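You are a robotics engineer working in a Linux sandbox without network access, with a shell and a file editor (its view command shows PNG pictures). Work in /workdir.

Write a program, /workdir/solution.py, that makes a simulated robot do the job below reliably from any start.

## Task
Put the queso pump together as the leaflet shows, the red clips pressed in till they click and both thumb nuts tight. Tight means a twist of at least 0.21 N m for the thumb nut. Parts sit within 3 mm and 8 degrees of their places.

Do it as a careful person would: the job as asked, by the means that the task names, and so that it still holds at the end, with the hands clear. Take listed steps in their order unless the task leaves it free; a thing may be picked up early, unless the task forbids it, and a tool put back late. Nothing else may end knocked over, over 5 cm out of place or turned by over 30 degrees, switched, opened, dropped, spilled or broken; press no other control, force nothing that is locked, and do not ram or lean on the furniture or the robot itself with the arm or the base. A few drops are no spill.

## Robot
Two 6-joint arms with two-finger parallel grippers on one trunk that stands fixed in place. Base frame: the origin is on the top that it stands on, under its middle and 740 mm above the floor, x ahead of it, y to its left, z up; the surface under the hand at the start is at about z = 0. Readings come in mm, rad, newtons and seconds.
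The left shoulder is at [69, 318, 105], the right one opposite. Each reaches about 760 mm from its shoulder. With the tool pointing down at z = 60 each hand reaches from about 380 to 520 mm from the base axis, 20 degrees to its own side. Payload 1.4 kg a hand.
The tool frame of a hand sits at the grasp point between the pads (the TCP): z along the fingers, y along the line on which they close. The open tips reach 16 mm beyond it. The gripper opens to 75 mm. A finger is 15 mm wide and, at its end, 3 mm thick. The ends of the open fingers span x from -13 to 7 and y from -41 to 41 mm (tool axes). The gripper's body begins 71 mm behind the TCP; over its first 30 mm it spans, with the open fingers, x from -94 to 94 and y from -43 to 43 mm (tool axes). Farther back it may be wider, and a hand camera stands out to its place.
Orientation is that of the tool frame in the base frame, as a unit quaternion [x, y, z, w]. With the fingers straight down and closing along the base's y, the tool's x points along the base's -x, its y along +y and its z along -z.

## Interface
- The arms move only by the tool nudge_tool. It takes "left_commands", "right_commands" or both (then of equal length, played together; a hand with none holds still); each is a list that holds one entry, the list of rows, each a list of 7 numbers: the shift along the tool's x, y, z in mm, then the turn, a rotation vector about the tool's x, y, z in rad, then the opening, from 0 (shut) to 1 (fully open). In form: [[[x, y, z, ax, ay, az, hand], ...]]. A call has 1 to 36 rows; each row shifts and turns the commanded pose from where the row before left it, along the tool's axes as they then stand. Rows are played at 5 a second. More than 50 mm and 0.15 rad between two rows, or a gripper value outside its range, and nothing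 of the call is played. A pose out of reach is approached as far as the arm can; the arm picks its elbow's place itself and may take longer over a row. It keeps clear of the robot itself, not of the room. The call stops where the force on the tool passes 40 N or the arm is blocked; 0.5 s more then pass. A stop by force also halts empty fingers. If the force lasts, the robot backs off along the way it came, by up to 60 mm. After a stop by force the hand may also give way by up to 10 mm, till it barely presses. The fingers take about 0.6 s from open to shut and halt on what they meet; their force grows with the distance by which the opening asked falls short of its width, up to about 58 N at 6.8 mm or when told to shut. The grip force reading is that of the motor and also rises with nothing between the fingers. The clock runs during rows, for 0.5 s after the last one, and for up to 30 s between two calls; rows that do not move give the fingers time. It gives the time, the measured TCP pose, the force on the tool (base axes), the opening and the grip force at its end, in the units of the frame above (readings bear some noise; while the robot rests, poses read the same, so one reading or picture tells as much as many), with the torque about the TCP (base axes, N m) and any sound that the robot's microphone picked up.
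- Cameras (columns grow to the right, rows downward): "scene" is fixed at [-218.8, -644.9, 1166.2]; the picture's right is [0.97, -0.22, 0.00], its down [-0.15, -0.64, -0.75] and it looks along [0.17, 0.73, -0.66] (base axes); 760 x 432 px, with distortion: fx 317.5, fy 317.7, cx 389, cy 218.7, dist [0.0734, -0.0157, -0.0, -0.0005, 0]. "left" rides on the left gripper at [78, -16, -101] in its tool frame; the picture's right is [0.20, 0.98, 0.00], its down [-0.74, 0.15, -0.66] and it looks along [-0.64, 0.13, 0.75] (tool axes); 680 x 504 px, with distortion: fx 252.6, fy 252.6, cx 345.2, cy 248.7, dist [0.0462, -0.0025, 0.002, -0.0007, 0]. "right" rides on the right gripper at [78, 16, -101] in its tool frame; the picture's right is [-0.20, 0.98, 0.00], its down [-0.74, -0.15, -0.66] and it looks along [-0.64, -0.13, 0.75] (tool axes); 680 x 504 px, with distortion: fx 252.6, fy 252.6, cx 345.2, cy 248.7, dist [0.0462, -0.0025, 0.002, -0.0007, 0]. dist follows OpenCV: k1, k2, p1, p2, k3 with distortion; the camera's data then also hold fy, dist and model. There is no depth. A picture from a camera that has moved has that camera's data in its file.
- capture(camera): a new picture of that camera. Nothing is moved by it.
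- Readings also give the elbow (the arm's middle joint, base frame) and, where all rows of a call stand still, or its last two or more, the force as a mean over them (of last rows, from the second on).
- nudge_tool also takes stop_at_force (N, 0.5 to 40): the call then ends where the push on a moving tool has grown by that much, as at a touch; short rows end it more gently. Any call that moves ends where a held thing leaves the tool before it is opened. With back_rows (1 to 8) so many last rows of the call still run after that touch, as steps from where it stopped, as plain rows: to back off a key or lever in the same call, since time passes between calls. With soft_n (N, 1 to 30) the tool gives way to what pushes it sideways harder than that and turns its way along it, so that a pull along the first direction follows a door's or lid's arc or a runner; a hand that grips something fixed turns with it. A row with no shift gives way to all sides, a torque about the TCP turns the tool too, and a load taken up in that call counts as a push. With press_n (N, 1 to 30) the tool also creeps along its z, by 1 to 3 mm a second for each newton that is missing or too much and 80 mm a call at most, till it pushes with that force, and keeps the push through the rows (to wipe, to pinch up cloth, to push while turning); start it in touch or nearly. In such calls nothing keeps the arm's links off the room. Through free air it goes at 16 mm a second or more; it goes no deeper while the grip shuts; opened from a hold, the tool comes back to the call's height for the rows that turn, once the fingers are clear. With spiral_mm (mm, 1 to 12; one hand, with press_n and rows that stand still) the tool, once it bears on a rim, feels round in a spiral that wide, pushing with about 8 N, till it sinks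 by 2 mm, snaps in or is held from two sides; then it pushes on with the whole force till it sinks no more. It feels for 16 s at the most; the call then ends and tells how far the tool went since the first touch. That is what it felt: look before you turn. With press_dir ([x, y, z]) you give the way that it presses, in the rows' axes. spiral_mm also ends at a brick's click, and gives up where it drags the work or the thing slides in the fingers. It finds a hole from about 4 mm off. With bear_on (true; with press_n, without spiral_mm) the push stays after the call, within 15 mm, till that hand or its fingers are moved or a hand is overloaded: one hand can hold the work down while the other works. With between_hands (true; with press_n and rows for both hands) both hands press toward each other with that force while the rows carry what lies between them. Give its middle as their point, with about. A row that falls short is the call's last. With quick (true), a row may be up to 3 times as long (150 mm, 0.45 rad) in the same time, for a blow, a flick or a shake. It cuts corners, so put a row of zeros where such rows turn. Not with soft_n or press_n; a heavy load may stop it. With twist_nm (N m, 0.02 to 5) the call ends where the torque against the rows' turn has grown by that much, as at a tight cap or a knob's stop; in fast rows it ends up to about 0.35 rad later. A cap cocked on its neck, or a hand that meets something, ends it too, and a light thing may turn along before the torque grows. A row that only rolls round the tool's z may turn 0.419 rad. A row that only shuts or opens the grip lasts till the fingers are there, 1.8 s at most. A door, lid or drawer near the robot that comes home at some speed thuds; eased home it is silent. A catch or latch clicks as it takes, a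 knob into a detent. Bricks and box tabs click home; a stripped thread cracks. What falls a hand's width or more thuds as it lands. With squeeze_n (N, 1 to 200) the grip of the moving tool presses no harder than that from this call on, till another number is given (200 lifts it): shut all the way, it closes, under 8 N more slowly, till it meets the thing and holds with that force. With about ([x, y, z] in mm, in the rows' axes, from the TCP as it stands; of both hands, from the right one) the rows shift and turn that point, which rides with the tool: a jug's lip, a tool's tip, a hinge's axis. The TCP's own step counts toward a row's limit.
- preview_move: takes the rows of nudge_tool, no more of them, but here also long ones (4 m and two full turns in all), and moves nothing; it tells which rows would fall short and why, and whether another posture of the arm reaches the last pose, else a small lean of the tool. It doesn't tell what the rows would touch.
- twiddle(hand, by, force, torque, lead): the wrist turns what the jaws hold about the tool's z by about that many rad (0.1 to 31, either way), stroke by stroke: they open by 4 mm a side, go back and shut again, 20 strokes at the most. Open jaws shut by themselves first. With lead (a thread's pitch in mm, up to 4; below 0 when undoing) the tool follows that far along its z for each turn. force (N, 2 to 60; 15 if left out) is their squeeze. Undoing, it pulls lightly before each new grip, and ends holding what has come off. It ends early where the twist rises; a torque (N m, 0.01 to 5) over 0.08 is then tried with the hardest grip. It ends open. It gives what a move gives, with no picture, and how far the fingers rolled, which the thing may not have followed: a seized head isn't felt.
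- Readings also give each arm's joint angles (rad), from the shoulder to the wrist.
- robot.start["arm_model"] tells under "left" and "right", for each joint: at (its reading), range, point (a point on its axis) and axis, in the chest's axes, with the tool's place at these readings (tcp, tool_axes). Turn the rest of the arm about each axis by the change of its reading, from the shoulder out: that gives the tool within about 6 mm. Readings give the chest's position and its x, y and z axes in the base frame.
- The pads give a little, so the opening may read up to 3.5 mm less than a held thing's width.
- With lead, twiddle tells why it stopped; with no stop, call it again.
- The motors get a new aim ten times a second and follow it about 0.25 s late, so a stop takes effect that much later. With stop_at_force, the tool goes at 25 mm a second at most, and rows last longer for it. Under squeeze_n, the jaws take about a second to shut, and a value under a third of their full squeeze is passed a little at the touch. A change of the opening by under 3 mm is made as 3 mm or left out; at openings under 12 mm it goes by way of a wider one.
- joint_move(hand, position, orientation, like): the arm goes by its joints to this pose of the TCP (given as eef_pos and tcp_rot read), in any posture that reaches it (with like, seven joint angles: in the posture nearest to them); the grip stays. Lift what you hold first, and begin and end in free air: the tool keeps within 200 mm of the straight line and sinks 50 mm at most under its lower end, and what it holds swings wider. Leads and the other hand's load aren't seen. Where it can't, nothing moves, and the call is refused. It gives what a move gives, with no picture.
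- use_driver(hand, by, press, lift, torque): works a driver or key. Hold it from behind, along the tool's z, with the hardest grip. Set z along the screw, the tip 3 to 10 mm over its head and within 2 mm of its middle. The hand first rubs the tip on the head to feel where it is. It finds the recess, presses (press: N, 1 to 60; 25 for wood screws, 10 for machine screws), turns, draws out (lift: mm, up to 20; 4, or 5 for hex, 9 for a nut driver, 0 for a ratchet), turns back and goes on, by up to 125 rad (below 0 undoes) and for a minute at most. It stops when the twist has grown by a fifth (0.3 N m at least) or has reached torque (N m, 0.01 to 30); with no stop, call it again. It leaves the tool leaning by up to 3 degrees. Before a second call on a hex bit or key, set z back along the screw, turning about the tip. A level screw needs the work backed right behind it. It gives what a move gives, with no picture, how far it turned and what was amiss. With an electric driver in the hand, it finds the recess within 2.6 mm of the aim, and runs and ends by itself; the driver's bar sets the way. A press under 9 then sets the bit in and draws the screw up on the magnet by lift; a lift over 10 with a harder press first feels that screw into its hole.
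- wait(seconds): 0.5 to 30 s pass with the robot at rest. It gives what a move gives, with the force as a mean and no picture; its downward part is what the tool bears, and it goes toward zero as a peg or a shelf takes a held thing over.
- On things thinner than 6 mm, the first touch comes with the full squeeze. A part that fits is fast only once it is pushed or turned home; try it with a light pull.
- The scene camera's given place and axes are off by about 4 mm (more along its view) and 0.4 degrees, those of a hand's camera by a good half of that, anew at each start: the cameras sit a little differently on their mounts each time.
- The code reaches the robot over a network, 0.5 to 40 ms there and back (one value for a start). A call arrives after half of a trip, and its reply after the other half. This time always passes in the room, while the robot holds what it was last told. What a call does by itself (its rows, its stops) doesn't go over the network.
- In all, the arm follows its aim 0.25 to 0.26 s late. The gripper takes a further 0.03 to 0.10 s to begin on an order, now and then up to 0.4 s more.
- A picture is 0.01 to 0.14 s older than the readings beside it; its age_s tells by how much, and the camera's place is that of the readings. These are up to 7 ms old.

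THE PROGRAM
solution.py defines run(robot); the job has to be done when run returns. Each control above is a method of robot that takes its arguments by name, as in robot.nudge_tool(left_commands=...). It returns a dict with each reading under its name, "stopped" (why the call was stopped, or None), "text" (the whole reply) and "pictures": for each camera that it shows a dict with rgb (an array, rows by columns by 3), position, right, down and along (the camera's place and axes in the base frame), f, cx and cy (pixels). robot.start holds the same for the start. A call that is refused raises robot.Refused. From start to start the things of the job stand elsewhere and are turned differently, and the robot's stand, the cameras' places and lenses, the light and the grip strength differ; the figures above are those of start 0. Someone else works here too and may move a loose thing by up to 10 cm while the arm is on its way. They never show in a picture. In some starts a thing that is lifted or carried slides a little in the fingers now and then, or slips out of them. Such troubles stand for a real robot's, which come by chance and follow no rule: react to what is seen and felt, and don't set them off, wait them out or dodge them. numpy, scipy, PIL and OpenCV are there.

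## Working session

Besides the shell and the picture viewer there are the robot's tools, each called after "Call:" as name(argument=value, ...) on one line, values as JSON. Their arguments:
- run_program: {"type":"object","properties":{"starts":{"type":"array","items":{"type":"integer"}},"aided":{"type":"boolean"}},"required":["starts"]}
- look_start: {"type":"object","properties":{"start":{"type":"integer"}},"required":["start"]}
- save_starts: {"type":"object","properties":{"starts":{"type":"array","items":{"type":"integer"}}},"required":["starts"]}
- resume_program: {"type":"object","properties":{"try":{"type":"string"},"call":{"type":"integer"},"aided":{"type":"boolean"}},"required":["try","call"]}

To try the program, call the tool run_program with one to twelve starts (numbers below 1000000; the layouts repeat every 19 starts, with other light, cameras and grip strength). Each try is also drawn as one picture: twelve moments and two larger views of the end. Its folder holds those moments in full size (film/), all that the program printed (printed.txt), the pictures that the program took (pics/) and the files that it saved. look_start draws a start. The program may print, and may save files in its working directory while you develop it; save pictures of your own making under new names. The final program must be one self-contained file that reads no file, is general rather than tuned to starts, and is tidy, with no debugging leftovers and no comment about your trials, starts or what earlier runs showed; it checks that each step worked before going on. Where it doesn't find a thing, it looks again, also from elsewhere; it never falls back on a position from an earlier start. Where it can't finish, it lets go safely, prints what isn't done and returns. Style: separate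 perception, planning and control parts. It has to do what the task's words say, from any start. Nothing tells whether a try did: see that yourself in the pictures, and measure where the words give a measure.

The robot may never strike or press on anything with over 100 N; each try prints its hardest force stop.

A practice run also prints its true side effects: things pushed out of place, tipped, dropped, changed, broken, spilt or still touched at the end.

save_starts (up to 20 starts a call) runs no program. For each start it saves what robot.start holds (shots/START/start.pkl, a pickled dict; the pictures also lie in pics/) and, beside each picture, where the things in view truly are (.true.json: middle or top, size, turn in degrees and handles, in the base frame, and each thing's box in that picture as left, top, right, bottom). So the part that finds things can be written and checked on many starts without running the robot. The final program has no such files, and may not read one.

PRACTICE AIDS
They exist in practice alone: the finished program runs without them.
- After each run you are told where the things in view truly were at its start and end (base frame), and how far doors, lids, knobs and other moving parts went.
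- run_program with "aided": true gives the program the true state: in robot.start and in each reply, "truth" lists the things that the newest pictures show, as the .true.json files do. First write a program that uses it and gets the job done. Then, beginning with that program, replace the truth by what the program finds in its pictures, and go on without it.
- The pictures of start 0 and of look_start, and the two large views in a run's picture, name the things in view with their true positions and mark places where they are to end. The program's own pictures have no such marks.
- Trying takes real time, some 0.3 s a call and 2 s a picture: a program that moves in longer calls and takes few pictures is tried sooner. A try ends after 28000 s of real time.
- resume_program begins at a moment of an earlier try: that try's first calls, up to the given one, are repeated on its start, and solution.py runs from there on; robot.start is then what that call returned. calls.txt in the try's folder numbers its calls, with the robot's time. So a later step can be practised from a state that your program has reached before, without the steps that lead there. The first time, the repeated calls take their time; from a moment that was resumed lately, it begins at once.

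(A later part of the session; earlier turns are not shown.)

```bash
cd /workdir; sed -n 150,400p all_truth.txt | grep -v "brown prep\|shirt" | sed 's/\[\]//; s/\.0//g' | awk '{$1=$1};1' | sed 's/\[19, 18, 20\]//; s/\[30, 30, 18\]//; s/\[32, 12, 33\]//; s/\[172, 166, 116\]//; s/\[36, 34, 9\]//; s/\[58, 58, 34\]//; s/\[45, 45, 20\]//; s/\[93, 164, 14\]//; s/\[172, 120, 47\]//'; python3 -c "
import pickle,cv2,numpy as np
ims=[]
for s in range(19):
    d=pickle.load(open(f'shots/{s}/start.pkl','rb'))
    P=d['pictures']
    print(s,d['left_eef_pos'],d['right_eef_pos'],d['chest position'],P['scene']['position'],P['scene']['f'],P['left']['f'],P['left']['rgb'].shape)
    im=P['scene']['rgb']
    if s==0: cv2.imwrite('v.png',cv2.resize(im[150:400,340:660,::-1],None,fx=4,fy=4,interpolation=cv2.INTER_CUBIC))
"
```

```text
thumb nut [276, 150, 21]  yaw 59 tilt 0 [12, 30]
thumb nut [462, 265, 21]  yaw 178 tilt 0 [12, 30]
--- start 9
pump housing [325, 350, 70]  yaw -90 tilt 0 [12, 128]
black rotor [456, 387, 29]  yaw -78 tilt 0 [12, 46]
white roller [246, 661, 22]  yaw 162 tilt 0 [12, 32]
white roller [213, -8, 10]  yaw -84 tilt 0 [0, 20]
white roller [305, 86, 22]  yaw -129 tilt 0 [12, 32]
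pump tube [421, 572, 19]  yaw 0 tilt 0 [12, 26]
clear cover [402, 46, 35]  yaw 93 tilt 0 [12, 59]
red tube clip [210, 268, 18]  yaw 167 tilt 90 [12, 24]
red tube clip [240, 79, 18]  yaw 63 tilt 90 [12, 24]
thumb nut [182, 396, 21]  yaw 124 tilt 0 [12, 30]
thumb nut [447, 171, 21]  yaw 116 tilt 0 [12, 30]
queso pump leaflet [603, 350, 145] [420, 193, 265] yaw -90 tilt 0 [12, 277]
--- start 10
pump housing [316, 356, 70]  yaw -87 tilt 0 [12, 128]
black rotor [183, 670, 29]  yaw -173 tilt 0 [12, 46]
white roller [160, 51, 10]  yaw -147 tilt 0 [0, 20]
white roller [271, 36, 22]  yaw -69 tilt 0 [12, 32]
blue retainer [304, 570, 22]  yaw -87 tilt 0 [12, 32]
pump tube [402, 582, 19]  yaw 3 tilt 0 [12, 26]
clear cover [411, 145, 35]  yaw -87 tilt 0 [12, 59]
red tube clip [142, 295, 13]  yaw 135 tilt 77 [0, 25]
thumb nut [240, 227, 21]  yaw 163 tilt 0 [12, 30]
thumb nut [257, 98, 21]  yaw 126 tilt 0 [12, 30]
queso pump leaflet [594, 368, 145] [420, 193, 265] yaw -87 tilt 0 [12, 277]
--- start 11
pump housing [325, 350, 70]  yaw -90 tilt 0 [12, 128]
bronze bush [233, 473, 17]  yaw 44 tilt 0 [12, 21]
black rotor [311, 500, 29]  yaw -90 tilt 0 [12, 46]
white roller [260, 673, 22]  yaw -122 tilt 0 [12, 32]
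white roller [217, 678, 22]  yaw -35 tilt 0 [12, 32]
white roller [148, 60, 10]  yaw -7 tilt 0 [0, 20]
white roller [319, 35, 22]  yaw -98 tilt 0 [12, 32]
blue retainer [161, 570, 21]  yaw -165 tilt 28 [-1, 42]
pump tube [421, 572, 19]  yaw 0 tilt 0 [12, 26]
clear cover [411, 135, 35]  yaw -90 tilt 0 [12, 59]
red tube clip [237, 235, 18]  yaw 38 tilt 90 [12, 24]
red tube clip [226, 135, 29]  yaw -90 tilt 0 [12, 45]
thumb nut [128, 239, 9]  yaw 131 tilt 0 [0, 18]
thumb nut [304, 107, 21]  yaw -117 tilt 0 [12, 30]
queso pump leaflet [603, 350, 145] [420, 193, 265] yaw -90 tilt 0 [12, 277]
--- start 12
pump housing [325, -50, 70]  yaw -90 tilt 0 [12, 128]
bronze bush [158, 155, 13]  yaw -87 tilt 30 [0, 26]
black rotor [453, 31, 29]  yaw 87 tilt 0 [12, 46]
white roller [280, 210, 22]  yaw -2 tilt 0 [12, 32]
white roller [393, 69, 22]  yaw -126 tilt 0 [12, 32]
white roller [223, -421, 10]  yaw 96 tilt 0 [0, 20]
white roller [235, -403, 9]  yaw -6 tilt 90 [-3, 21]
blue retainer [289, 111, 22]  yaw -91 tilt 0 [12, 32]
pump tube [428, 194, 19]  yaw 12 tilt 0 [12, 26]
clear cover [411, -265, 35]  yaw -90 tilt 0 [12, 59]
red tube clip [120, -58, 6]  yaw -82 tilt 90 [0, 12]
red tube clip [464, -71, 18]  yaw 79 tilt 90 [12, 24]
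thumb nut [156, 69, 14]  yaw -2 tilt 49 [-4, 31]
thumb nut [314, -316, 21]  yaw 39 tilt 0 [12, 30]
--- start 13
pump housing [325, 350, 70]  yaw -90 tilt 0 [12, 128]
bronze bush [279, 666, 17]  yaw -89 tilt 0 [12, 21]
black rotor [311, 500, 29]  yaw -90 tilt 0 [12, 46]
white roller [422, 479, 22]  yaw -162 tilt 0 [12, 32]
white roller [183, 539, 22]  yaw -100 tilt 0 [12, 32]
white roller [129, 101, 10]  yaw -11 tilt 0 [0, 20]
white roller [357, -3, 9]  yaw -2 tilt 90 [-3, 21]
blue retainer [181, 486, 22]  yaw -162 tilt 0 [12, 32]
pump tube [423, 603, 19]  yaw -3 tilt 0 [12, 26]
clear cover [411, 135, 35]  yaw -90 tilt 0 [12, 59]
red tube clip [467, 271, 18]  yaw -2 tilt 90 [12, 24]
thumb nut [223, 184, 21]  yaw 3 tilt 0 [12, 30]
thumb nut [446, 344, 21]  yaw 89 tilt 0 [12, 30]
--- start 14
pump housing [325, 350, 70]  yaw -90 tilt 0 [12, 128]
bronze bush [287, 520, 17]  yaw 130 tilt 0 [12, 21]
black rotor [410, 496, 29]  yaw 92 tilt 0 [12, 46]
white roller [201, 700, 9]  yaw 3 tilt 90 [-4, 22]
white roller [250, 650, 22]  yaw -157 tilt 0 [12, 32]
white roller [152, 119, 10]  yaw 111 tilt 0 [0, 20]
white roller [392, 21, 22]  yaw -130 tilt 0 [12, 32]
blue retainer [306, 638, 22]  yaw 2 tilt 0 [12, 32]
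pump tube [467, 623, 19]  yaw -88 tilt 0 [12, 26]
clear cover [411, 135, 35]  yaw -90 tilt 0 [12, 59]
red tube clip [197, 344, 18]  yaw -30 tilt 90 [12, 24]
red tube clip [226, 135, 29]  yaw -90 tilt 0 [12, 45]
thumb nut [179, 424, 21]  yaw 157 tilt 0 [12, 30]
thumb nut [315, 71, 21]  yaw -34 tilt 0 [12, 30]
--- start 15
pump housing [319, 348, 70]  yaw -91 tilt 0 [12, 128]
bronze bush [290, 673, 17]  yaw 69 tilt 0 [12, 21]
white roller [137, 505, 9]  yaw -95 tilt 90 [-4, 22]
white roller [350, 640, 22]  yaw -175 tilt 0 [12, 32]
white roller [205, 21, 22]  yaw 109 tilt 0 [12, 32]
white roller [180, 145, 22]  yaw -86 tilt 0 [12, 32]
blue retainer [155, 641, 19]  yaw 99 tilt 22 [0, 38]
pump tube [431, 529, 19]  yaw 177 tilt 0 [12, 26]
clear cover [401, 132, 35]  yaw -91 tilt 0 [12, 59]
red tube clip [183, 250, 18]  yaw -125 tilt 90 [12, 24]
red tube clip [241, 134, 18]  yaw 113 tilt 90 [12, 24]
thumb nut [164, 441, 21]  yaw 9 tilt 0 [12, 30]
thumb nut [458, 296, 21]  yaw -107 tilt 0 [12, 30]
--- start 16
pump housing [212, 69, 68]  yaw 2 tilt 2 [8, 129]
bronze bush [407, 67, 17]  yaw -102 tilt 0 [12, 21]
black rotor [186, 359, 29]  yaw 86 tilt 0 [12, 46]
white roller [276, 277, 22]  yaw -46 tilt 0 [12, 32]
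white roller [444, 190, 22]  yaw -24 tilt 0 [12, 32]
white roller [327, -163, 22]  yaw 111 tilt 0 [12, 32]
blue retainer [283, 360, 22]  yaw 44 tilt 0 [12, 32]
pump tube [415, 339, 19]  yaw -7 tilt 0 [12, 26]
clear cover [411, -165, 35]  yaw -90 tilt 0 [12, 59]
red tube clip [263, -103, 18]  yaw -92 tilt 90 [12, 24]
red tube clip [357, 54, 18]  yaw -81 tilt 90 [12, 24]
thumb nut [149, -63, 15]  yaw 112 tilt 90 [-7, 36]
thumb nut [344, -291, 14]  yaw 50 tilt 49 [-8, 35]
queso pump leaflet [603, 50, 145] [420, 193, 265] yaw -90 tilt 0 [12, 277]
--- start 17
pump housing [223, 336, 68]  yaw -2 tilt 1 [8, 129]
bronze bush [404, 388, 17]  yaw -48 tilt 0 [12, 21]
black rotor [400, 523, 29]  yaw 147 tilt 0 [12, 46]
white roller [429, 330, 22]  yaw -129 tilt 0 [12, 32]
white roller [231, 25, 22]  yaw 140 tilt 0 [12, 32]
white roller [322, 34, 22]  yaw 10 tilt 0 [12, 32]
blue retainer [181, 567, 22]  yaw -93 tilt 0 [12, 32]
pump tube [330, 641, 19]  yaw -96 tilt 0 [12, 26]
clear cover [411, 135, 35]  yaw -90 tilt 0 [12, 59]
red tube clip [257, 148, 18]  yaw 96 tilt 90 [12, 24]
thumb nut [258, 204, 21]  yaw 125 tilt 0 [12, 30]
thumb nut [277, 79, 21]  yaw 118 tilt 0 [12, 30]
queso pump leaflet [603, 350, 145] [420, 193, 265] yaw -90 tilt 0 [12, 277]
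--- start 18
pump housing [325, 350, 70]  yaw -90 tilt 0 [12, 128]
bronze bush [203, 477, 17]  yaw -128 tilt 0 [12, 21]
black rotor [447, 566, 29]  yaw 107 tilt 0 [12, 46]
white roller [173, 10, 10]  yaw -139 tilt 0 [0, 20]
white roller [397, 27, 22]  yaw -174 tilt 0 [12, 32]
blue retainer [295, 619, 22]  yaw -178 tilt 0 [12, 32]
pump tube [156, 662, 15]  yaw -74 tilt 6 [0, 31]
clear cover [411, 135, 35]  yaw -90 tilt 0 [12, 59]
red tube clip [337, 11, 15]  yaw 137 tilt 73 [-1, 30]
thumb nut [171, 219, 21]  yaw -88 tilt 0 [12, 30]
thumb nut [296, 130, 21]  yaw -90 tilt 0 [12, 30]
0 [189.7, 623.9, 122.4] [398.6, -295.0, 121.6] [0.0, -0.1, 105.1] [-218.8 -644.9 1166.2] 317.5 252.6 (504, 680, 3)
1 [399.1, 295.1, 115.7] [397.8, -294.8, 121.0] [-0.2, 0.0, 104.9] [-1041.3  -686.3  1482.5] 520.2 252.6 (504, 680, 3)
2 [398.0, 294.3, 124.3] [394.2, -295.7, 127.5] [0.0, -0.0, 105.1] [-1206.7   -82.   1427.2] 461.4 252.6 (504, 680, 3)
3 [161.2, 538.0, 127.2] [398.0, -294.1, 123.4] [0.0, -0.2, 105.0] [-414.7 -874.5 1452.5] 423.5 252.6 (504, 680, 3)
4 [188.7, 630.6, 113.3] [398.2, -294.9, 121.7] [0.0, -0.0, 104.9] [-308.4 -501.9 1358.6] 358.0 252.6 (504, 680, 3)
5 [397.6, 294.9, 114.2] [399.0, -294.6, 120.4] [-0.0, 0.1, 105.1] [-1031.2  -433.9  1179.2] 382.3 252.6 (504, 680, 3)
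6 [398.1, 294.3, 117.3] [398.2, -294.5, 121.4] [-0.0, 0.2, 104.8] [-1318.5   -87.2  1319.5] 452.7 252.6 (504, 680, 3)
7 [397.7, 294.5, 127.0] [396.5, -295.1, 126.9] [-0.3, 0.1, 105.1] [-1145.   -379.2  1168.9] 392.6 252.6 (504, 680, 3)
8 [189.2, 624.8, 124.6] [397.3, -294.8, 122.6] [0.1, 0.0, 105.2] [ -524.4 -1034.6  1118. ] 547.6 252.6 (504, 680, 3)
9 [397.8, 294.6, 116.8] [397.5, -295.6, 121.2] [-0.1, 0.0, 105.1] [-453.6 -788.2  798.4] 431.5 252.6 (504, 680, 3)
10 [397.3, 294.4, 110.4] [399.6, -294.5, 122.1] [0.1, 0.1, 104.9] [-319.9 -814.3  761. ] 462.3 252.6 (504, 680, 3)
11 [398.7, 293.9, 114.6] [401.1, -294.9, 121.1] [0.0, 0.0, 104.9] [-1155.3    38.3  1570.2] 465.8 252.6 (504, 680, 3)
12 [396.6, 295.1, 115.6] [398.7, -295.7, 120.7] [0.0, 0.1, 104.9] [-939.6 -626.8 1607.9] 490.3 252.6 (504, 680, 3)
13 [191.4, 628.1, 109.9] [396.7, -294.8, 128.8] [0.0, 0.0, 105.1] [-535.7 -411.7 1451.2] 409.1 252.6 (504, 680, 3)
14 [190.8, 628.1, 110.8] [399.8, -295.4, 120.4] [0.1, -0.0, 104.8] [-518.3 -738.9  870.6] 414.3 252.6 (504, 680, 3)
15 [84.0, 643.6, 112.3] [398.4, -294.8, 120.8] [-0.2, 0.0, 105.0] [-119.3 -830.1  696.4] 458.4 252.6 (504, 680, 3)
16 [397.4, 295.4, 121.9] [399.1, -295.2, 120.0] [-0.1, -0.1, 105.1] [-900.9 -838.9 1294.2] 523.9 252.6 (504, 680, 3)
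17 [396.9, 295.0, 116.1] [398.2, -295.1, 121.4] [0.0, -0.2, 105.1] [-1057.6  -988.1   834.5] 505.4 252.6 (504, 680, 3)
18 [191.7, 628.4, 109.6] [398.8, -294.4, 121.7] [-0.0, 0.2, 105.0] [-1163.2  -217.6  1331.2] 446.4 252.6 (504, 680, 3)
```

View /workdir/v.png

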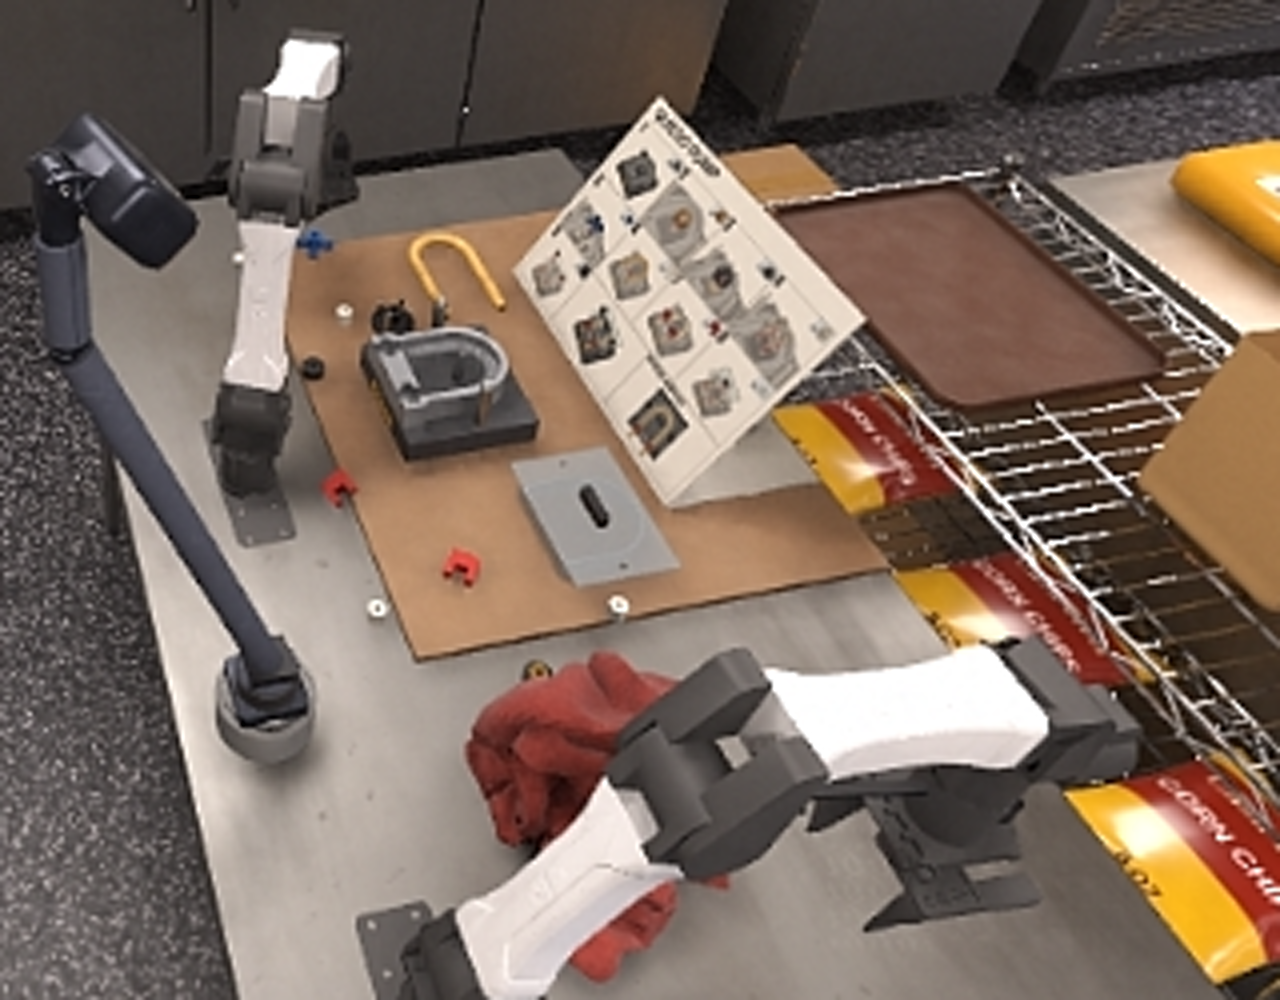

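Call:
look_start(start=10)

```text
time: 0.0
left_eef_pos: [397.3, 294.4, 110.4]
left_tcp_rot: [-0.001, 1.0, -0.006, -0.005]
left_wrist_force: [-0.5, -0.5, 0.0]
left_torque: [0.0, 0.03, 0.03]
left_gripper_width: 75.0
left_gripper_force: 0.2
left_joint angles: [0.009, 0.436, 0.0, 1.351, 1.365, 1.559, 0.012]
left_elbow: [192.0, 299.1, 344.1]
right_eef_pos: [399.6, -294.5, 122.1]
right_tcp_rot: [0.005, 1.0, 0.005, -0.004]
right_wrist_force: [-0.2, 0.7, -0.4]
right_torque: [0.0, -0.01, 0.02]
right_gripper_width: 75.0
right_gripper_force: 0.0
right_joint angles: [0.009, 0.447, 0.0, 1.288, 1.415, 1.56, 0.017]
right_elbow: [193.8, -299.0, 342.9]
chest position: [0.1, 0.1, 104.9]
chest axes: [[1.0, 0.0, 0.0], [0.0, 1.0, 0.0], [0.0, 0.0, 1.0]]
pictures: runs/002_start10/pics/000_scene.png, runs/002_start10/pics/000_right.png, runs/002_start10/pics/000_left.png
```

```bash
cd /workdir; python3 -c "
import pickle,cv2,numpy as np
ims=[]
for s in [1,2,6,9,16,17]:
    d=pickle.load(open(f'shots/{s}/start.pkl','rb'))
    ims.append(d['pictures']['scene']['rgb'][:,:,::-1])
cv2.imwrite('v.png',np.vstack([np.hstack(ims[i:i+2]) for i in (0,2,4)]))
"
```

```text
(no output)
```

View /workdir/v.png

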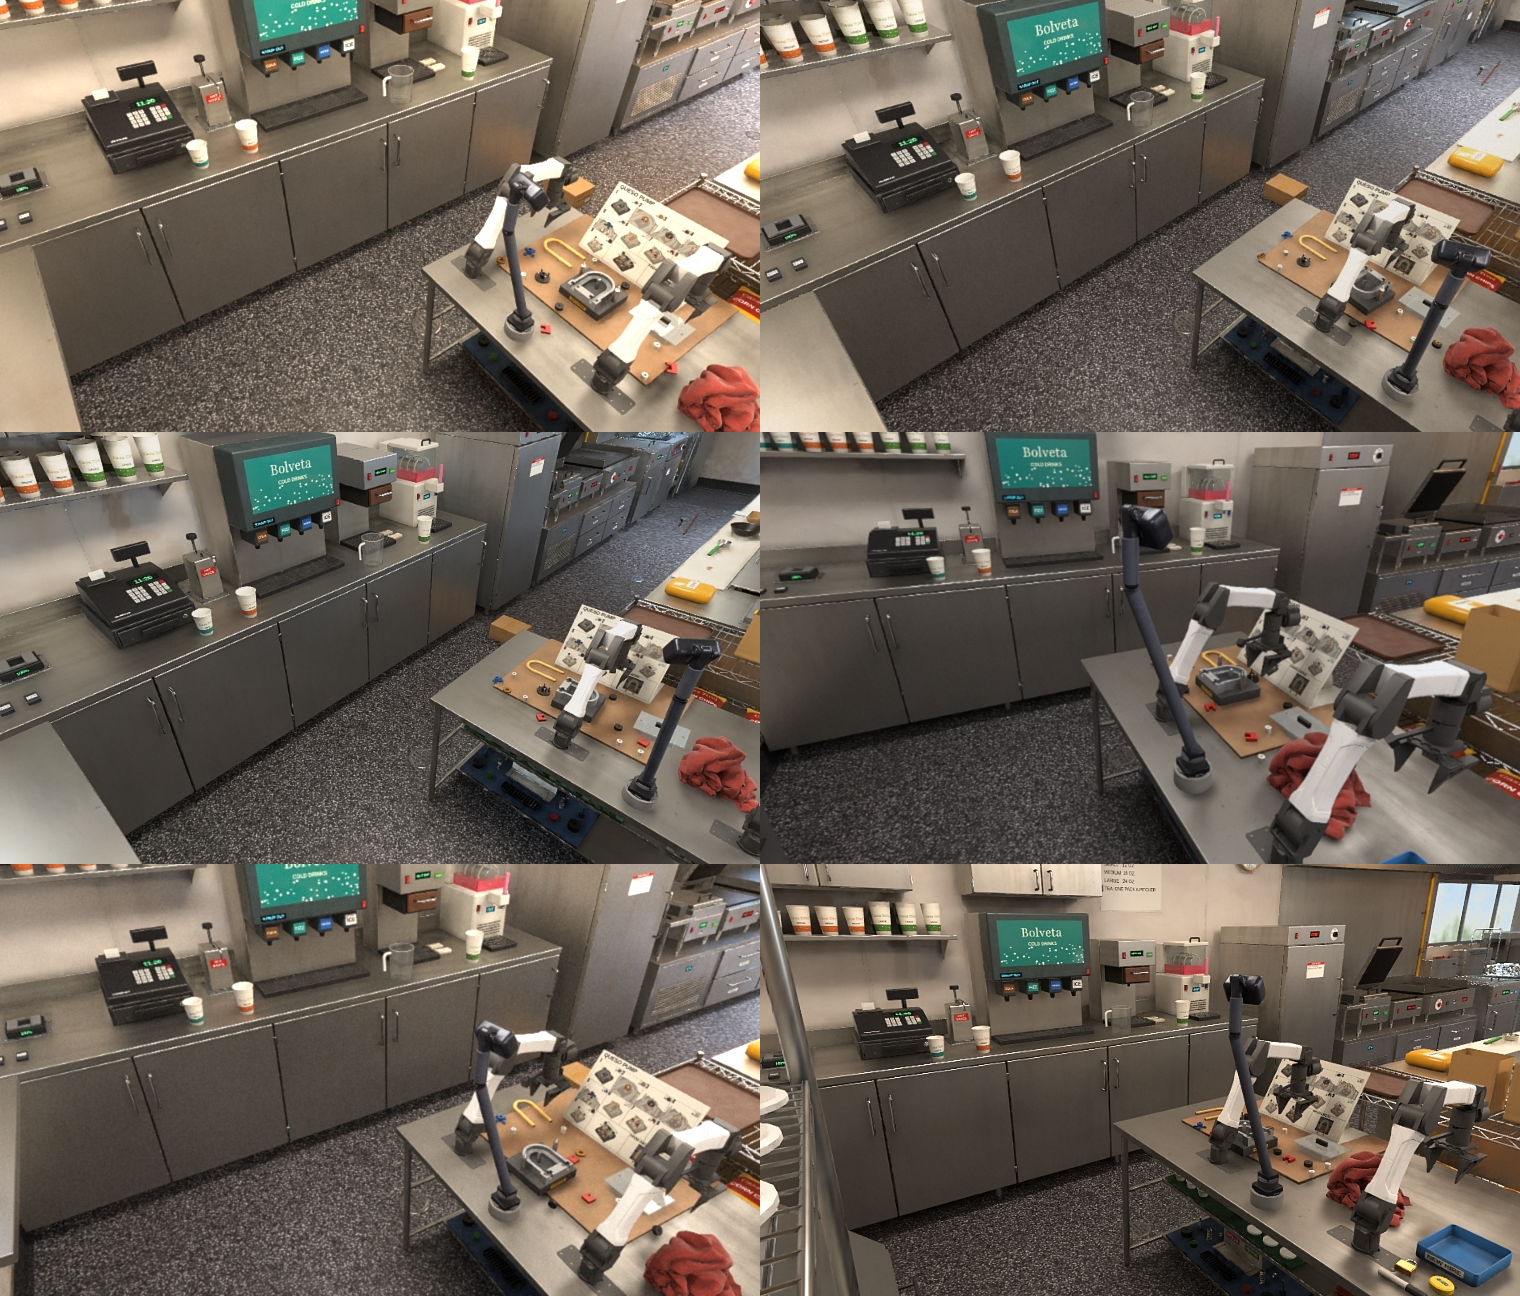

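```bash
cd /workdir; cat > solution.py <<'EOF'
import numpy as np, os, sys, time
from scipy.spatial.transform import Rotation as Rot

DOWN = np.array([[-1,0,0],[0,1,0],[0,0,-1.]])
def Rz(a): return Rot.from_rotvec([0,0,a]).as_matrix()
def Ry(a): return Rot.from_rotvec([0,a,0]).as_matrix()

class Arm:
    def __init__(s, robot, side):
        s.robot, s.side = robot, side
        s.read(robot.start); s.cp, s.cR = s.p.copy(), s.R.copy(); s.g = 1.0
    def read(s, r):
        s.p = np.array(r[s.side+'_eef_pos']); s.R = Rot.from_quat(r[s.side+'_tcp_rot']).as_matrix(); s.r = r
    def goto(s, p, R, step=40, **kw):
        p = np.array(p, float)
        rv = Rot.from_matrix(s.cR.T @ R).as_rotvec()
        n = int(max(1, np.ceil(np.linalg.norm(p-s.cp)/step), np.ceil(np.linalg.norm(rv)/0.14)))
        rows = []; Rc = s.cR
        for i in range(n):
            rows.append([*map(float, Rc.T @ (p-s.cp)/n), *map(float, rv/n), s.g])
            Rc = Rc @ Rot.from_rotvec(rv/n).as_matrix()
        r = s.robot.nudge_tool(**{s.side+'_commands':[rows]}, **kw)
        s.cp, s.cR = p, R; s.read(r)
        print('goto', p.round(1), 'got', s.p, 'rot err', np.degrees(Rot.from_matrix(s.R @ R.T).as_rotvec()).round(1), r['stopped'], r[s.side+'_wrist_force'], list(r['pictures']))
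        return r

def run(robot):
    print(os.getcwd(), os.listdir('.'), os.path.exists('/workdir/all_truth.txt'))
    print([a for a in dir(robot) if not a.startswith('_')])
    L = Arm(robot, 'left')
    r = L.goto([400, 295, 230], DOWN)
    print(r['text'])
    R = Ry(-np.radians(38)) @ DOWN
    for z, x in ((290, 560), (190, 490), (120,470)):
        for y in (480, 350, 220):
            if z == 120 and y == 350: continue
            if z == 120: continue
            L.goto([x, y, z], R)
            r = robot.capture(camera='left')
    print(r['text'])
    L.goto([400, 350, 250], DOWN)
    print(robot.preview_move(left_commands=[[[0,0,-400,0,0,0,1]]])['text'])
EOF
```

```text
(no output)
```

Call:
run_program(starts=[11])

```text
start 11: the program ran to its end; ended at 12 s after 15 calls; force stops 0; side effects: none; picture: runs/003_start11/film.png
truly, at the start (base frame, mm): pump housing middle [325.0, 350.0, 70.0], turned -90.0 degrees; bronze bush middle [233.0, 473.0, 17.0], turned 44.0 degrees; black rotor middle [311.0, 500.0, 29.0], turned -90.0 degrees; white roller middle [260.0, 673.0, 22.0], turned -122.0 degrees; white roller middle [217.0, 678.0, 22.0], turned -35.0 degrees; white roller middle [148.0, 60.0, 10.0], turned -7.0 degrees; white roller middle [319.0, 35.0, 22.0], turned -98.0 degrees; blue retainer middle [161.0, 570.0, 21.0], turned -165.0 degrees; pump tube middle [421.0, 572.0, 19.0], turned 0.0 degrees; clear cover middle [411.0, 135.0, 35.0], turned -90.0 degrees; red tube clip middle [237.0, 235.0, 18.0], turned 38.0 degrees; red tube clip middle [226.0, 135.0, 29.0], turned -90.0 degrees; thumb nut middle [128.0, 239.0, 9.0], turned 131.0 degrees; thumb nut middle [304.0, 107.0, 21.0], turned -117.0 degrees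; brown prep board middle [436.0, 350.0, 6.0], turned -90.0 degrees; queso pump leaflet middle [603.0, 350.0, 145.0], turned -90.0 degrees
truly, at the end (base frame, mm): pump housing middle [325.0, 350.0, 70.0], turned -90.0 degrees; bronze bush middle [233.0, 473.0, 17.0], turned 44.0 degrees; black rotor middle [311.0, 500.0, 29.0], turned -90.0 degrees; white roller middle [260.0, 673.0, 22.0], turned -122.0 degrees; white roller middle [217.0, 678.0, 22.0], turned -35.0 degrees; white roller middle [148.0, 60.0, 10.0], turned -7.0 degrees; white roller middle [319.0, 35.0, 22.0], turned -98.0 degrees; blue retainer middle [161.0, 570.0, 21.0], turned -165.0 degrees; pump tube middle [421.0, 572.0, 19.0], turned 0.0 degrees; clear cover middle [411.0, 135.0, 35.0], turned -90.0 degrees; red tube clip middle [237.0, 235.0, 18.0], turned 38.0 degrees; red tube clip middle [226.0, 135.0, 29.0], turned -90.0 degrees; thumb nut middle [128.0, 239.0, 9.0], turned 131.0 degrees; thumb nut middle [304.0, 107.0, 21.0], turned -117.0 degrees; brown prep board middle [436.0, 350.0, 6.0], turned -90.0 degrees; queso pump leaflet middle [603.0, 350.0, 145.0], turned -90.0 degrees
/workdir/runs/003_start11 ['.link', 'solution.py', 'printed.txt', 'pics'] True
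['Refused', 'start']
goto [400. 295. 230.] got [402.  293.4 154.1] rot err [-0.8 -1.8  0. ] None [-3.7, -0.4, -1.9] []
time: 1.0
left_eef_pos: [402.0, 293.4, 154.1]
left_tcp_rot: [0.0, 1.0, -0.007, 0.016]
left_wrist_force: [-3.7, -0.4, -1.9]
left_torque: [-0.05, -0.09, -0.02]
left_gripper_width: 74.9
left_gripper_force: 0.1
left_joint angles: [0.01, 0.435, 0.0, 1.173, 1.501, 1.557, 0.01]
left_elbow: [191.1, 298.1, 345.0]
left hand out of reach, approached as far as the arm can: row 2 (row 2: joint 4 at its end (1 is at the shoulder); short by 39.0 mm and 0.0 rad)
right_eef_pos: [401.2, -294.6, 121.0]
right_tcp_rot: [0.001, 1.0, 0.006, -0.003]
right_wrist_force: [0.0, 0.8, 1.1]
right_torque: [0.0, -0.01, 0.04]
right_gripper_width: 74.9
right_gripper_force: 0.0
right_joint angles: [0.009, 0.45, 0.0, 1.288, 1.408, 1.559, 0.01]
right_elbow: [195.0, -299.0, 342.9]
left joints allow a turn about the tool's z of: [2.094, -2.094]
chest position: [0.0, 0.0, 104.9]
chest axes: [[1.0, 0.0, 0.0], [0.0, 1.0, 0.0], [0.0, 0.0, 1.0]]
goto [560. 480. 290.] got [559.8 478.8 217.6] rot err [ 0.4 -1.5  0.4] None [-3.1, -1.9, -1.9] []
goto [560. 350. 290.] got [559.8 348.4 197.9] rot err [-1.   2.4 -0.7] None [4.8, 1.8, 3.1] []
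goto [560. 220. 290.] got [557.5 219.  221. ] rot err [-0.8 -1.2 -0.8] None [0.2, 0.0, -0.1] []
goto [490. 480. 190.] got [488.9 478.1 119.2] rot err [ 0.2 -0.5  0.4] None [0.6, 0.0, 2.3] []
goto [490. 350. 190.] got [488.8 348.8 108.3] rot err [-0.8  0.9 -0.6] None [4.3, 0.5, 1.4] []
goto [490. 220. 190.] got [488.2 218.5 117.2] rot err [-0.8 -0.8 -0.6] None [-3.4, 1.1, -1.3] []
taken
goto [400. 350. 250.] got [411.2 338.5 167.1] rot err [ 0.  -5.4  0.3] None [-4.2, -1.2, -1.7] []
left hand would fall short: row 1 (row 1: joint 4 at its end (1 is at the shoulder); short by 399.0 mm and 0.0 rad; no clear posture reaches the last pose from here)
```

```bash
cd /workdir; ls runs/003_start11 runs/003_start11/pics; cat runs/003_start11/calls.txt | cut -c1-200 | head -20; python3 -c "
import cv2,numpy as np,glob
fs=sorted(glob.glob('runs/003_start11/pics/*left.png'))
print(fs)
ims=[cv2.rotate(cv2.imread(f),cv2.ROTATE_180) for f in fs[-6:]]
cv2.imwrite('v.png',np.vstack([np.hstack(ims[i:i+3]) for i in (0,3)]))
"
```

```text
runs/003_start11:
calls.txt
film
film.png
pics
printed.txt
solution.py

runs/003_start11/pics:
000_left.json
000_left.png
000_right.json
000_right.png
000_scene.json
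000_scene.png
003_left.json
003_left.png
005_left.json
005_left.png
008_left.json
008_left.png
010_left.json
010_left.png
012_left.json
012_left.png
014_left.json
014_left.png
1 1.0 s nudge_tool
2 2.9 s nudge_tool
3 2.9 s capture
4 4.2 s nudge_tool
5 4.2 s capture
6 5.5 s nudge_tool
7 5.5 s capture
8 7.7 s nudge_tool
9 7.7 s capture
10 9.0 s nudge_tool
11 9.0 s capture
12 10.3 s nudge_tool
13 10.4 s capture
14 11.9 s nudge_tool
15 11.9 s preview_move
['runs/003_start11/pics/000_left.png', 'runs/003_start11/pics/003_left.png', 'runs/003_start11/pics/005_left.png', 'runs/003_start11/pics/008_left.png', 'runs/003_start11/pics/010_left.png', 'runs/003_start11/pics/012_left.png', 'runs/003_start11/pics/014_left.png']
```

View /workdir/v.png

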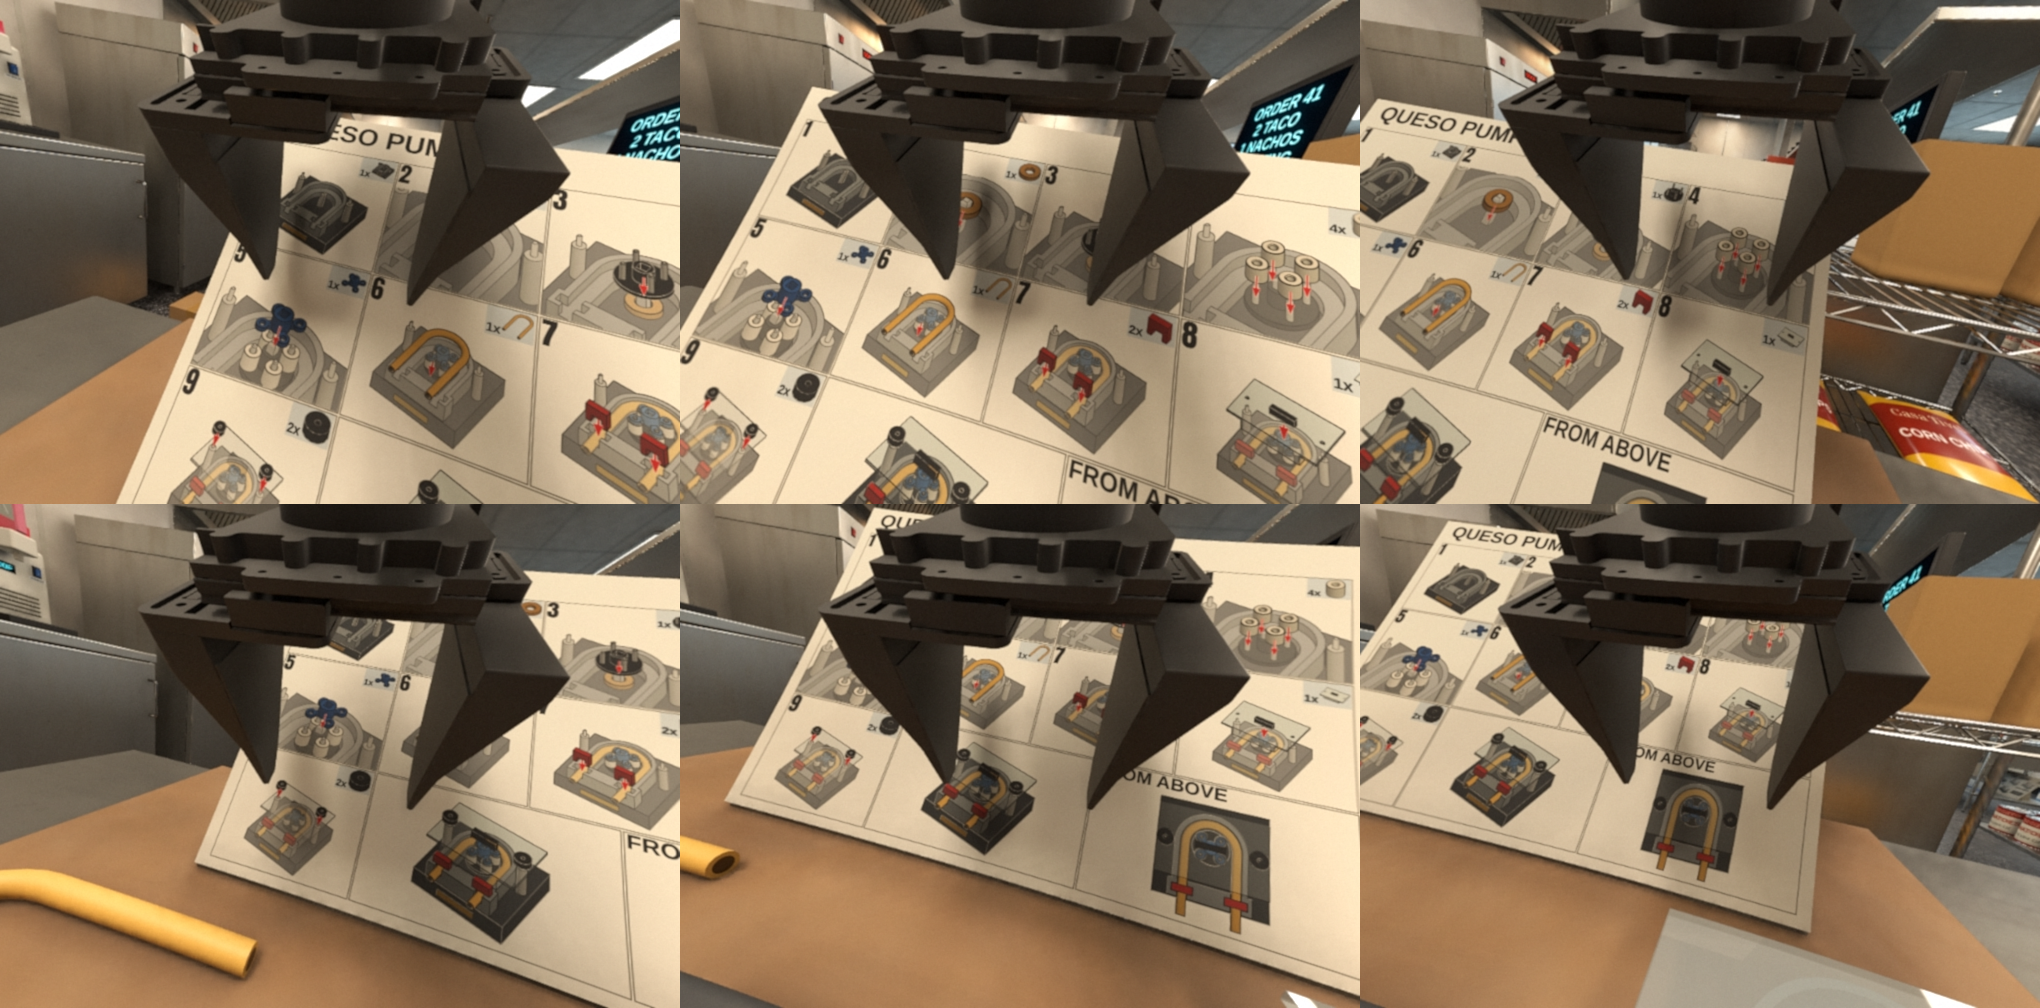

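```bash
cd /workdir; pip list 2>/dev/null | head -50; which gcc g++ cc clang; mkdir -p dev; cat > dev/kin.py <<'EOF'
import numpy as np
from scipy.spatial.transform import Rotation as Rot
DOWN = np.diag([-1., 1., -1.])
def rot(v):
    v=np.asarray(v,float); a=np.linalg.norm(v)
    if a<1e-12: return np.eye(3)
    k=v/a; K=np.array([[0,-k[2],k[1]],[k[2],0,-k[0]],[-k[1],k[0],0]])
    return np.eye(3)+np.sin(a)*K+(1-np.cos(a))*K@K
def rotvec(R): return Rot.from_matrix(R).as_rotvec()
def Rz(a): return rot([0,0,a])
def Ry(a): return rot([0,a,0])
def Rx(a): return rot([a,0,0])
J=[0,1,3,4,5,6]
class Kin:
    def __init__(s, m, chest):
        s.q0=np.array(m['at'])[J]; s.lim=np.array(m['range'])[J]
        s.pt=np.array(m['point'])[J]+chest; s.ax=np.array(m['axis'])[J]
        s.ax/=np.linalg.norm(s.ax,axis=1)[:,None]
        s.tcp=np.array(m['tcp'])+chest
        U,_,V=np.linalg.svd(np.array(m['tool_axes']).T); s.R0=U@V
    def fk(s,q,full=False):
        R=np.eye(3); t=np.zeros(3); P=[];A=[]
        for i in range(6):
            P.append(R@s.pt[i]+t); A.append(R@s.ax[i])
            Ri=rot(s.ax[i]*(q[i]-s.q0[i]))
            t=t+R@(s.pt[i]-Ri@s.pt[i]); R=R@Ri
        p=R@s.tcp+t
        if full: return p,R@s.R0,np.array(P),np.array(A)
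        return p,R@s.R0
    def ik(s,p,R,q=None,clip=False):
        q=np.array(s.q0 if q is None else q,float)
        for it in range(60):
            pc,Rc,P,A=s.fk(q,True)
            e=np.r_[p-pc,200*rotvec(R@Rc.T)]
            if np.linalg.norm(e)<0.02: return q,True
            Jm=np.vstack([np.cross(A,pc-P).T,200*A.T])
            dq=np.linalg.solve(Jm.T@Jm+4*np.eye(6),Jm.T@e)
            q=q+dq*min(1,0.4/np.abs(dq).max())
        return q,False
EOF
python3 -c "
import sys; sys.path.insert(0,'dev')
from kin import *
import pickle
np.set_printoptions(precision=2,suppress=True,linewidth=150)
d=pickle.load(open('shots/11/start.pkl','rb'))
for side in ('left','right'):
    k=Kin(d['arm_model'][side],np.array(d['chest position']))
    p,R,P,A=k.fk([0,0,np.pi/2,0,np.pi/2,0],True); print(p);print(R);print(P);print(A); print(k.lim)
k=Kin(d['arm_model']['left'],np.array(d['chest position']))
for tilt in (0,10,20,30,45,60,80,90,-10,-20,-30,-45):
  print('tilt',tilt,end=': ')
  for r in (60,100,150,200,250,300,350,400,450,500,550,600):
    ok=[];q=None
    for z in range(0,450,5):
        q,g=k.ik(np.array([60+r,300,z]),Ry(-np.radians(tilt))@DOWN,q)
        if not g: q=None
        elif (q>k.lim[:,0]).all() and (q<k.lim[:,1]).all(): ok.append(z)
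    print(r,(min(ok),max(ok)) if ok else None,end=' ')
  print()
"
```

```text
[565.31 300.02 384.9 ]
[[-0.  0.  1.]
 [ 0.  1. -0.]
 [-1.  0. -0.]]
[[ 60.   300.    64.  ]
 [ 80.   299.99 104.9 ]
 [ 80.01 299.95 368.94]
 [325.   299.97 428.97]
 [399.03 300.05 468.48]
 [434.3  300.   428.93]]
[[ 0.  0. -1.]
 [-0.  1.  0.]
 [-0.  1.  0.]
 [-0.  1.  0.]
 [ 0. -0.  1.]
 [-1.  0.  0.]]
[[-2.58  3.02]
 [-1.54  2.06]
 [ 0.03  3.05]
 [-1.54  1.54]
 [ 0.03  3.11]
 [-2.06  2.06]]
[ 565.27 -299.99  384.91]
[[-0. -0.  1.]
 [-0.  1.  0.]
 [-1. -0. -0.]]
[[  60.   -300.     64.  ]
 [  80.   -299.97  104.9 ]
 [  79.95 -299.93  368.96]
 [ 324.99 -299.94  428.91]
 [ 398.97 -299.97  468.44]
 [ 434.3  -300.03  428.85]]
[[ 0.  0.  1.]
 [-0.  1.  0.]
 [-0.  1. -0.]
 [-0.  1.  0.]
 [-0. -0. -1.]
 [ 1.  0. -0.]]
[[-2.58  3.02]
 [-1.54  2.06]
 [ 0.03  3.05]
 [-1.54  1.54]
 [ 0.03  3.11]
 [-2.06  2.06]]
tilt 0: 60 (0, 120) 100 (0, 145) 150 (0, 165) 200 (0, 175) 250 (0, 175) 300 (0, 165) 350 (0, 145) 400 (0, 110) 450 (0, 50) 500 None 550 None 600 None 
tilt 10: 60 (0, 130) 100 (0, 165) 150 (0, 195) 200 (0, 210) 250 (0, 215) 300 (0, 210) 350 (0, 195) 400 (0, 170) 450 (0, 125) 500 (0, 45) 550 None 600 None 
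tilt 20: 60 (0, 145) 100 (0, 190) 150 (0, 225) 200 (0, 245) 250 (0, 255) 300 (0, 255) 350 (0, 250) 400 (0, 225) 450 (0, 190) 500 (0, 135) 550 (0, 25) 600 None 
tilt 30: 60 (5, 170) 100 (0, 225) 150 (0, 265) 200 (0, 290) 250 (0, 300) 300 (0, 305) 350 (0, 295) 400 (0, 280) 450 (0, 250) 500 (0, 200) 550 (0, 130) 600 (0, 10) 
tilt 45: 60 (105, 230) 100 (60, 290) 150 (0, 330) 200 (0, 360) 250 (0, 370) 300 (0, 375) 350 (0, 370) 400 (0, 355) 450 (0, 330) 500 (0, 290) 550 (0, 240) 600 (0, 170) 
tilt 60: 60 (180, 320) 100 (155, 370) 150 (100, 410) 200 (35, 435) 250 (20, 445) 300 (0, 445) 350 (0, 440) 400 (0, 425) 450 (0, 400) 500 (0, 370) 550 (0, 330) 600 (0, 280) 
tilt 80: 60 (270, 445) 100 (255, 445) 150 (220, 445) 200 (165, 445) 250 (105, 445) 300 (90, 445) 350 (25, 445) 400 (5, 445) 450 (0, 445) 500 (0, 445) 550 (0, 435) 600 (0, 395) 
tilt 90: 60 (315, 445) 100 (305, 445) 150 (275, 445) 200 (220, 445) 250 (150, 445) 300 (140, 445) 350 (85, 445) 400 (75, 445) 450 (55, 445) 500 (20, 445) 550 (0, 445) 600 (0, 445) 
tilt -10: 60 (0, 115) 100 (0, 130) 150 (0, 145) 200 (0, 145) 250 (0, 140) 300 (0, 120) 350 (0, 90) 400 (0, 35) 450 None 500 None 550 None 600 None 
tilt -20: 60 (0, 105) 100 (0, 115) 150 (0, 120) 200 (0, 115) 250 (0, 100) 300 (0, 70) 350 (0, 25) 400 None 450 None 500 None 550 None 600 None 
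tilt -30: 60 (0, 100) 100 (0, 100) 150 (0, 95) 200 (0, 80) 250 (0, 55) 300 (0, 10) 350 None 400 None 450 None 500 None 550 None 600 None 
tilt -45: 60 (0, 90) 100 (0, 80) 150 (0, 60) 200 (0, 25) 250 None 300 None 350 None 400 None 450 None 500 None 550 None 600 None which: no gcc in (/usr/local/sbin:/usr/local/bin:/usr/sbin:/usr/bin:/sbin:/bin)
which: no g++ in (/usr/local/sbin:/usr/local/bin:/usr/sbin:/usr/bin:/sbin:/bin)
which: no cc in (/usr/local/sbin:/usr/local/bin:/usr/sbin:/usr/bin:/sbin:/bin)
which: no clang in (/usr/local/sbin:/usr/local/bin:/usr/sbin:/usr/bin:/sbin:/bin)
```

```bash
cd /workdir; cat > dev/arm0.py <<'EOF'
import numpy as np, pickle
from kin import *
np.set_printoptions(precision=2,suppress=True,linewidth=170)
LOG=[]
class Arm:
    def __init__(s, robot, side, model=None):
        s.robot, s.side = robot, side
        st=pickle.load(open('/workdir/shots/11/start.pkl','rb')) if 'arm_model' not in robot.start else robot.start
        s.k=Kin(st['arm_model'][side],np.array([0,0,105.]))
        s.read(robot.start); s.cp, s.cR = s.p.copy(), s.R.copy(); s.g = 1.0
    def read(s, r):
        s.p = np.array(r[s.side+'_eef_pos']); s.R = Rot.from_quat(r[s.side+'_tcp_rot']).as_matrix(); s.r = r
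        s.q=np.array(r[s.side+'_joint angles'])[J]; s.F=np.array(r[s.side+'_wrist_force']); s.T=np.array(r[s.side+'_torque'])
        s.w=r[s.side+'_gripper_width']
    def log(s,kind,**kw):
        LOG.append(dict(kind=kind,side=s.side,cp=s.cp.copy(),cR=s.cR.copy(),p=s.p,R=s.R,q=s.q,F=s.F,T=s.T,t=s.r['time'],w=s.w,**kw))
    def ok(s,p,R):
        q,g=s.k.ik(np.array(p,float),R,s.q)
        return g and (q>s.k.lim[:,0]+0.01).all() and (q<s.k.lim[:,1]-0.01).all()
    def jmove(s,p,R):
        p=np.array(p,float)
        r=s.robot.joint_move(hand=s.side,position=[float(x) for x in p],orientation=[float(x) for x in Rot.from_matrix(R).as_quat()])
        s.cp,s.cR=p,R; s.read(r); s.log('jmove'); s.show('jmove'); return r
    def show(s,n):
        print(n, s.cp.round(1), 'err', s.p-s.cp, 'rot', np.degrees(rotvec(s.R @ s.cR.T)).round(1), s.r['stopped'], s.F, s.w, 'OUT' if 'out of reach' in s.r['text'] else '')
    def goto(s, p, R=None, step=40, g=None, still=0, **kw):
        p = np.array(p, float)
        if R is None: R=s.cR
        if g is not None: s.g=g
        rv = rotvec(s.cR.T @ R)
        n = int(max(1, np.ceil(np.linalg.norm(p-s.cp)/step), np.ceil(np.linalg.norm(rv)/0.14)))
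        rows = []; Rc = s.cR
        for i in range(n):
            rows.append([*map(float, Rc.T @ (p-s.cp)/n), *map(float, rv/n), s.g])
            Rc = Rc @ rot(rv/n)
        rows+= [[0,0,0,0,0,0,s.g]]*still
        r = s.robot.nudge_tool(**{s.side+'_commands':[rows]}, **kw)
        s.cp, s.cR = p, R; s.read(r); s.log('goto'); s.show('goto')
        return r
    def snap(s,name=None):
        r=s.robot.capture(camera=s.side); pic=r['pictures'][s.side]
        s.log('snap',pic=pic,name=name,truth=r.get('truth')); return pic
def save(): pickle.dump(LOG,open('log.pkl','wb'))
def aim(target, yaw, tilt, dist, side='left', off=22):
    """tool pose whose camera sees target `off` deg from tool z toward image centre"""
    R=Rz(np.radians(yaw))@Ry(-np.radians(tilt))@DOWN
    cam=np.array([78,-16 if side=='left' else 16,-101.])
    d=np.array([-np.sin(np.radians(off)),0.07 if side=='left' else -0.07,np.cos(np.radians(off))])
    return np.array(target)-R@(cam+d*dist),R
EOF
cat > solution.py <<'EOF'
import sys; sys.path.insert(0,'/workdir/dev')
from arm0 import *
def run(robot):
    L = Arm(robot, 'left')
    print(robot.start['truth'] if 'truth' in robot.start else None)
    L.jmove([380,295,150],DOWN)
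    L.jmove([400,350,200],Ry(-0.5)@DOWN)
    # leaflet close-ups
    for u,v in ((0.8,0.13),(0.8,0.38),(0.8,0.62),(0.8,0.87),(0.5,0.87),(0.5,0.62),(0.5,0.38),(0.5,0.13),(0.2,0.13),(0.2,0.42),(0.2,0.78)):
        t=np.array([507+193*u,560-420*v,12+265*u])
        p,R=aim(t,0,48,152,off=17)
        if L.ok(p,R): L.goto(p,R); L.snap('leaf')
        else: print('no',p)
    L.goto([440,350,230],Ry(-0.6)@DOWN)
    for yaw,tilt,d in ((0,0,190),(0,15,200),(0,30,220),(40,10,190),(80,0,190),(110,5,200),(-40,10,190),(-80,0,190),(-110,5,200),(0,-10,170)):
        p,R=aim([310,350,75],yaw,tilt,d,off=20)
        if p[2]<150: p[2]=150
        if L.ok(p,R):
            L.jmove(p,R); L.snap('house')
        else: print('no',p,yaw,tilt)
    print(L.r['truth'])
    save()
EOF
```

```text
(no output)
```

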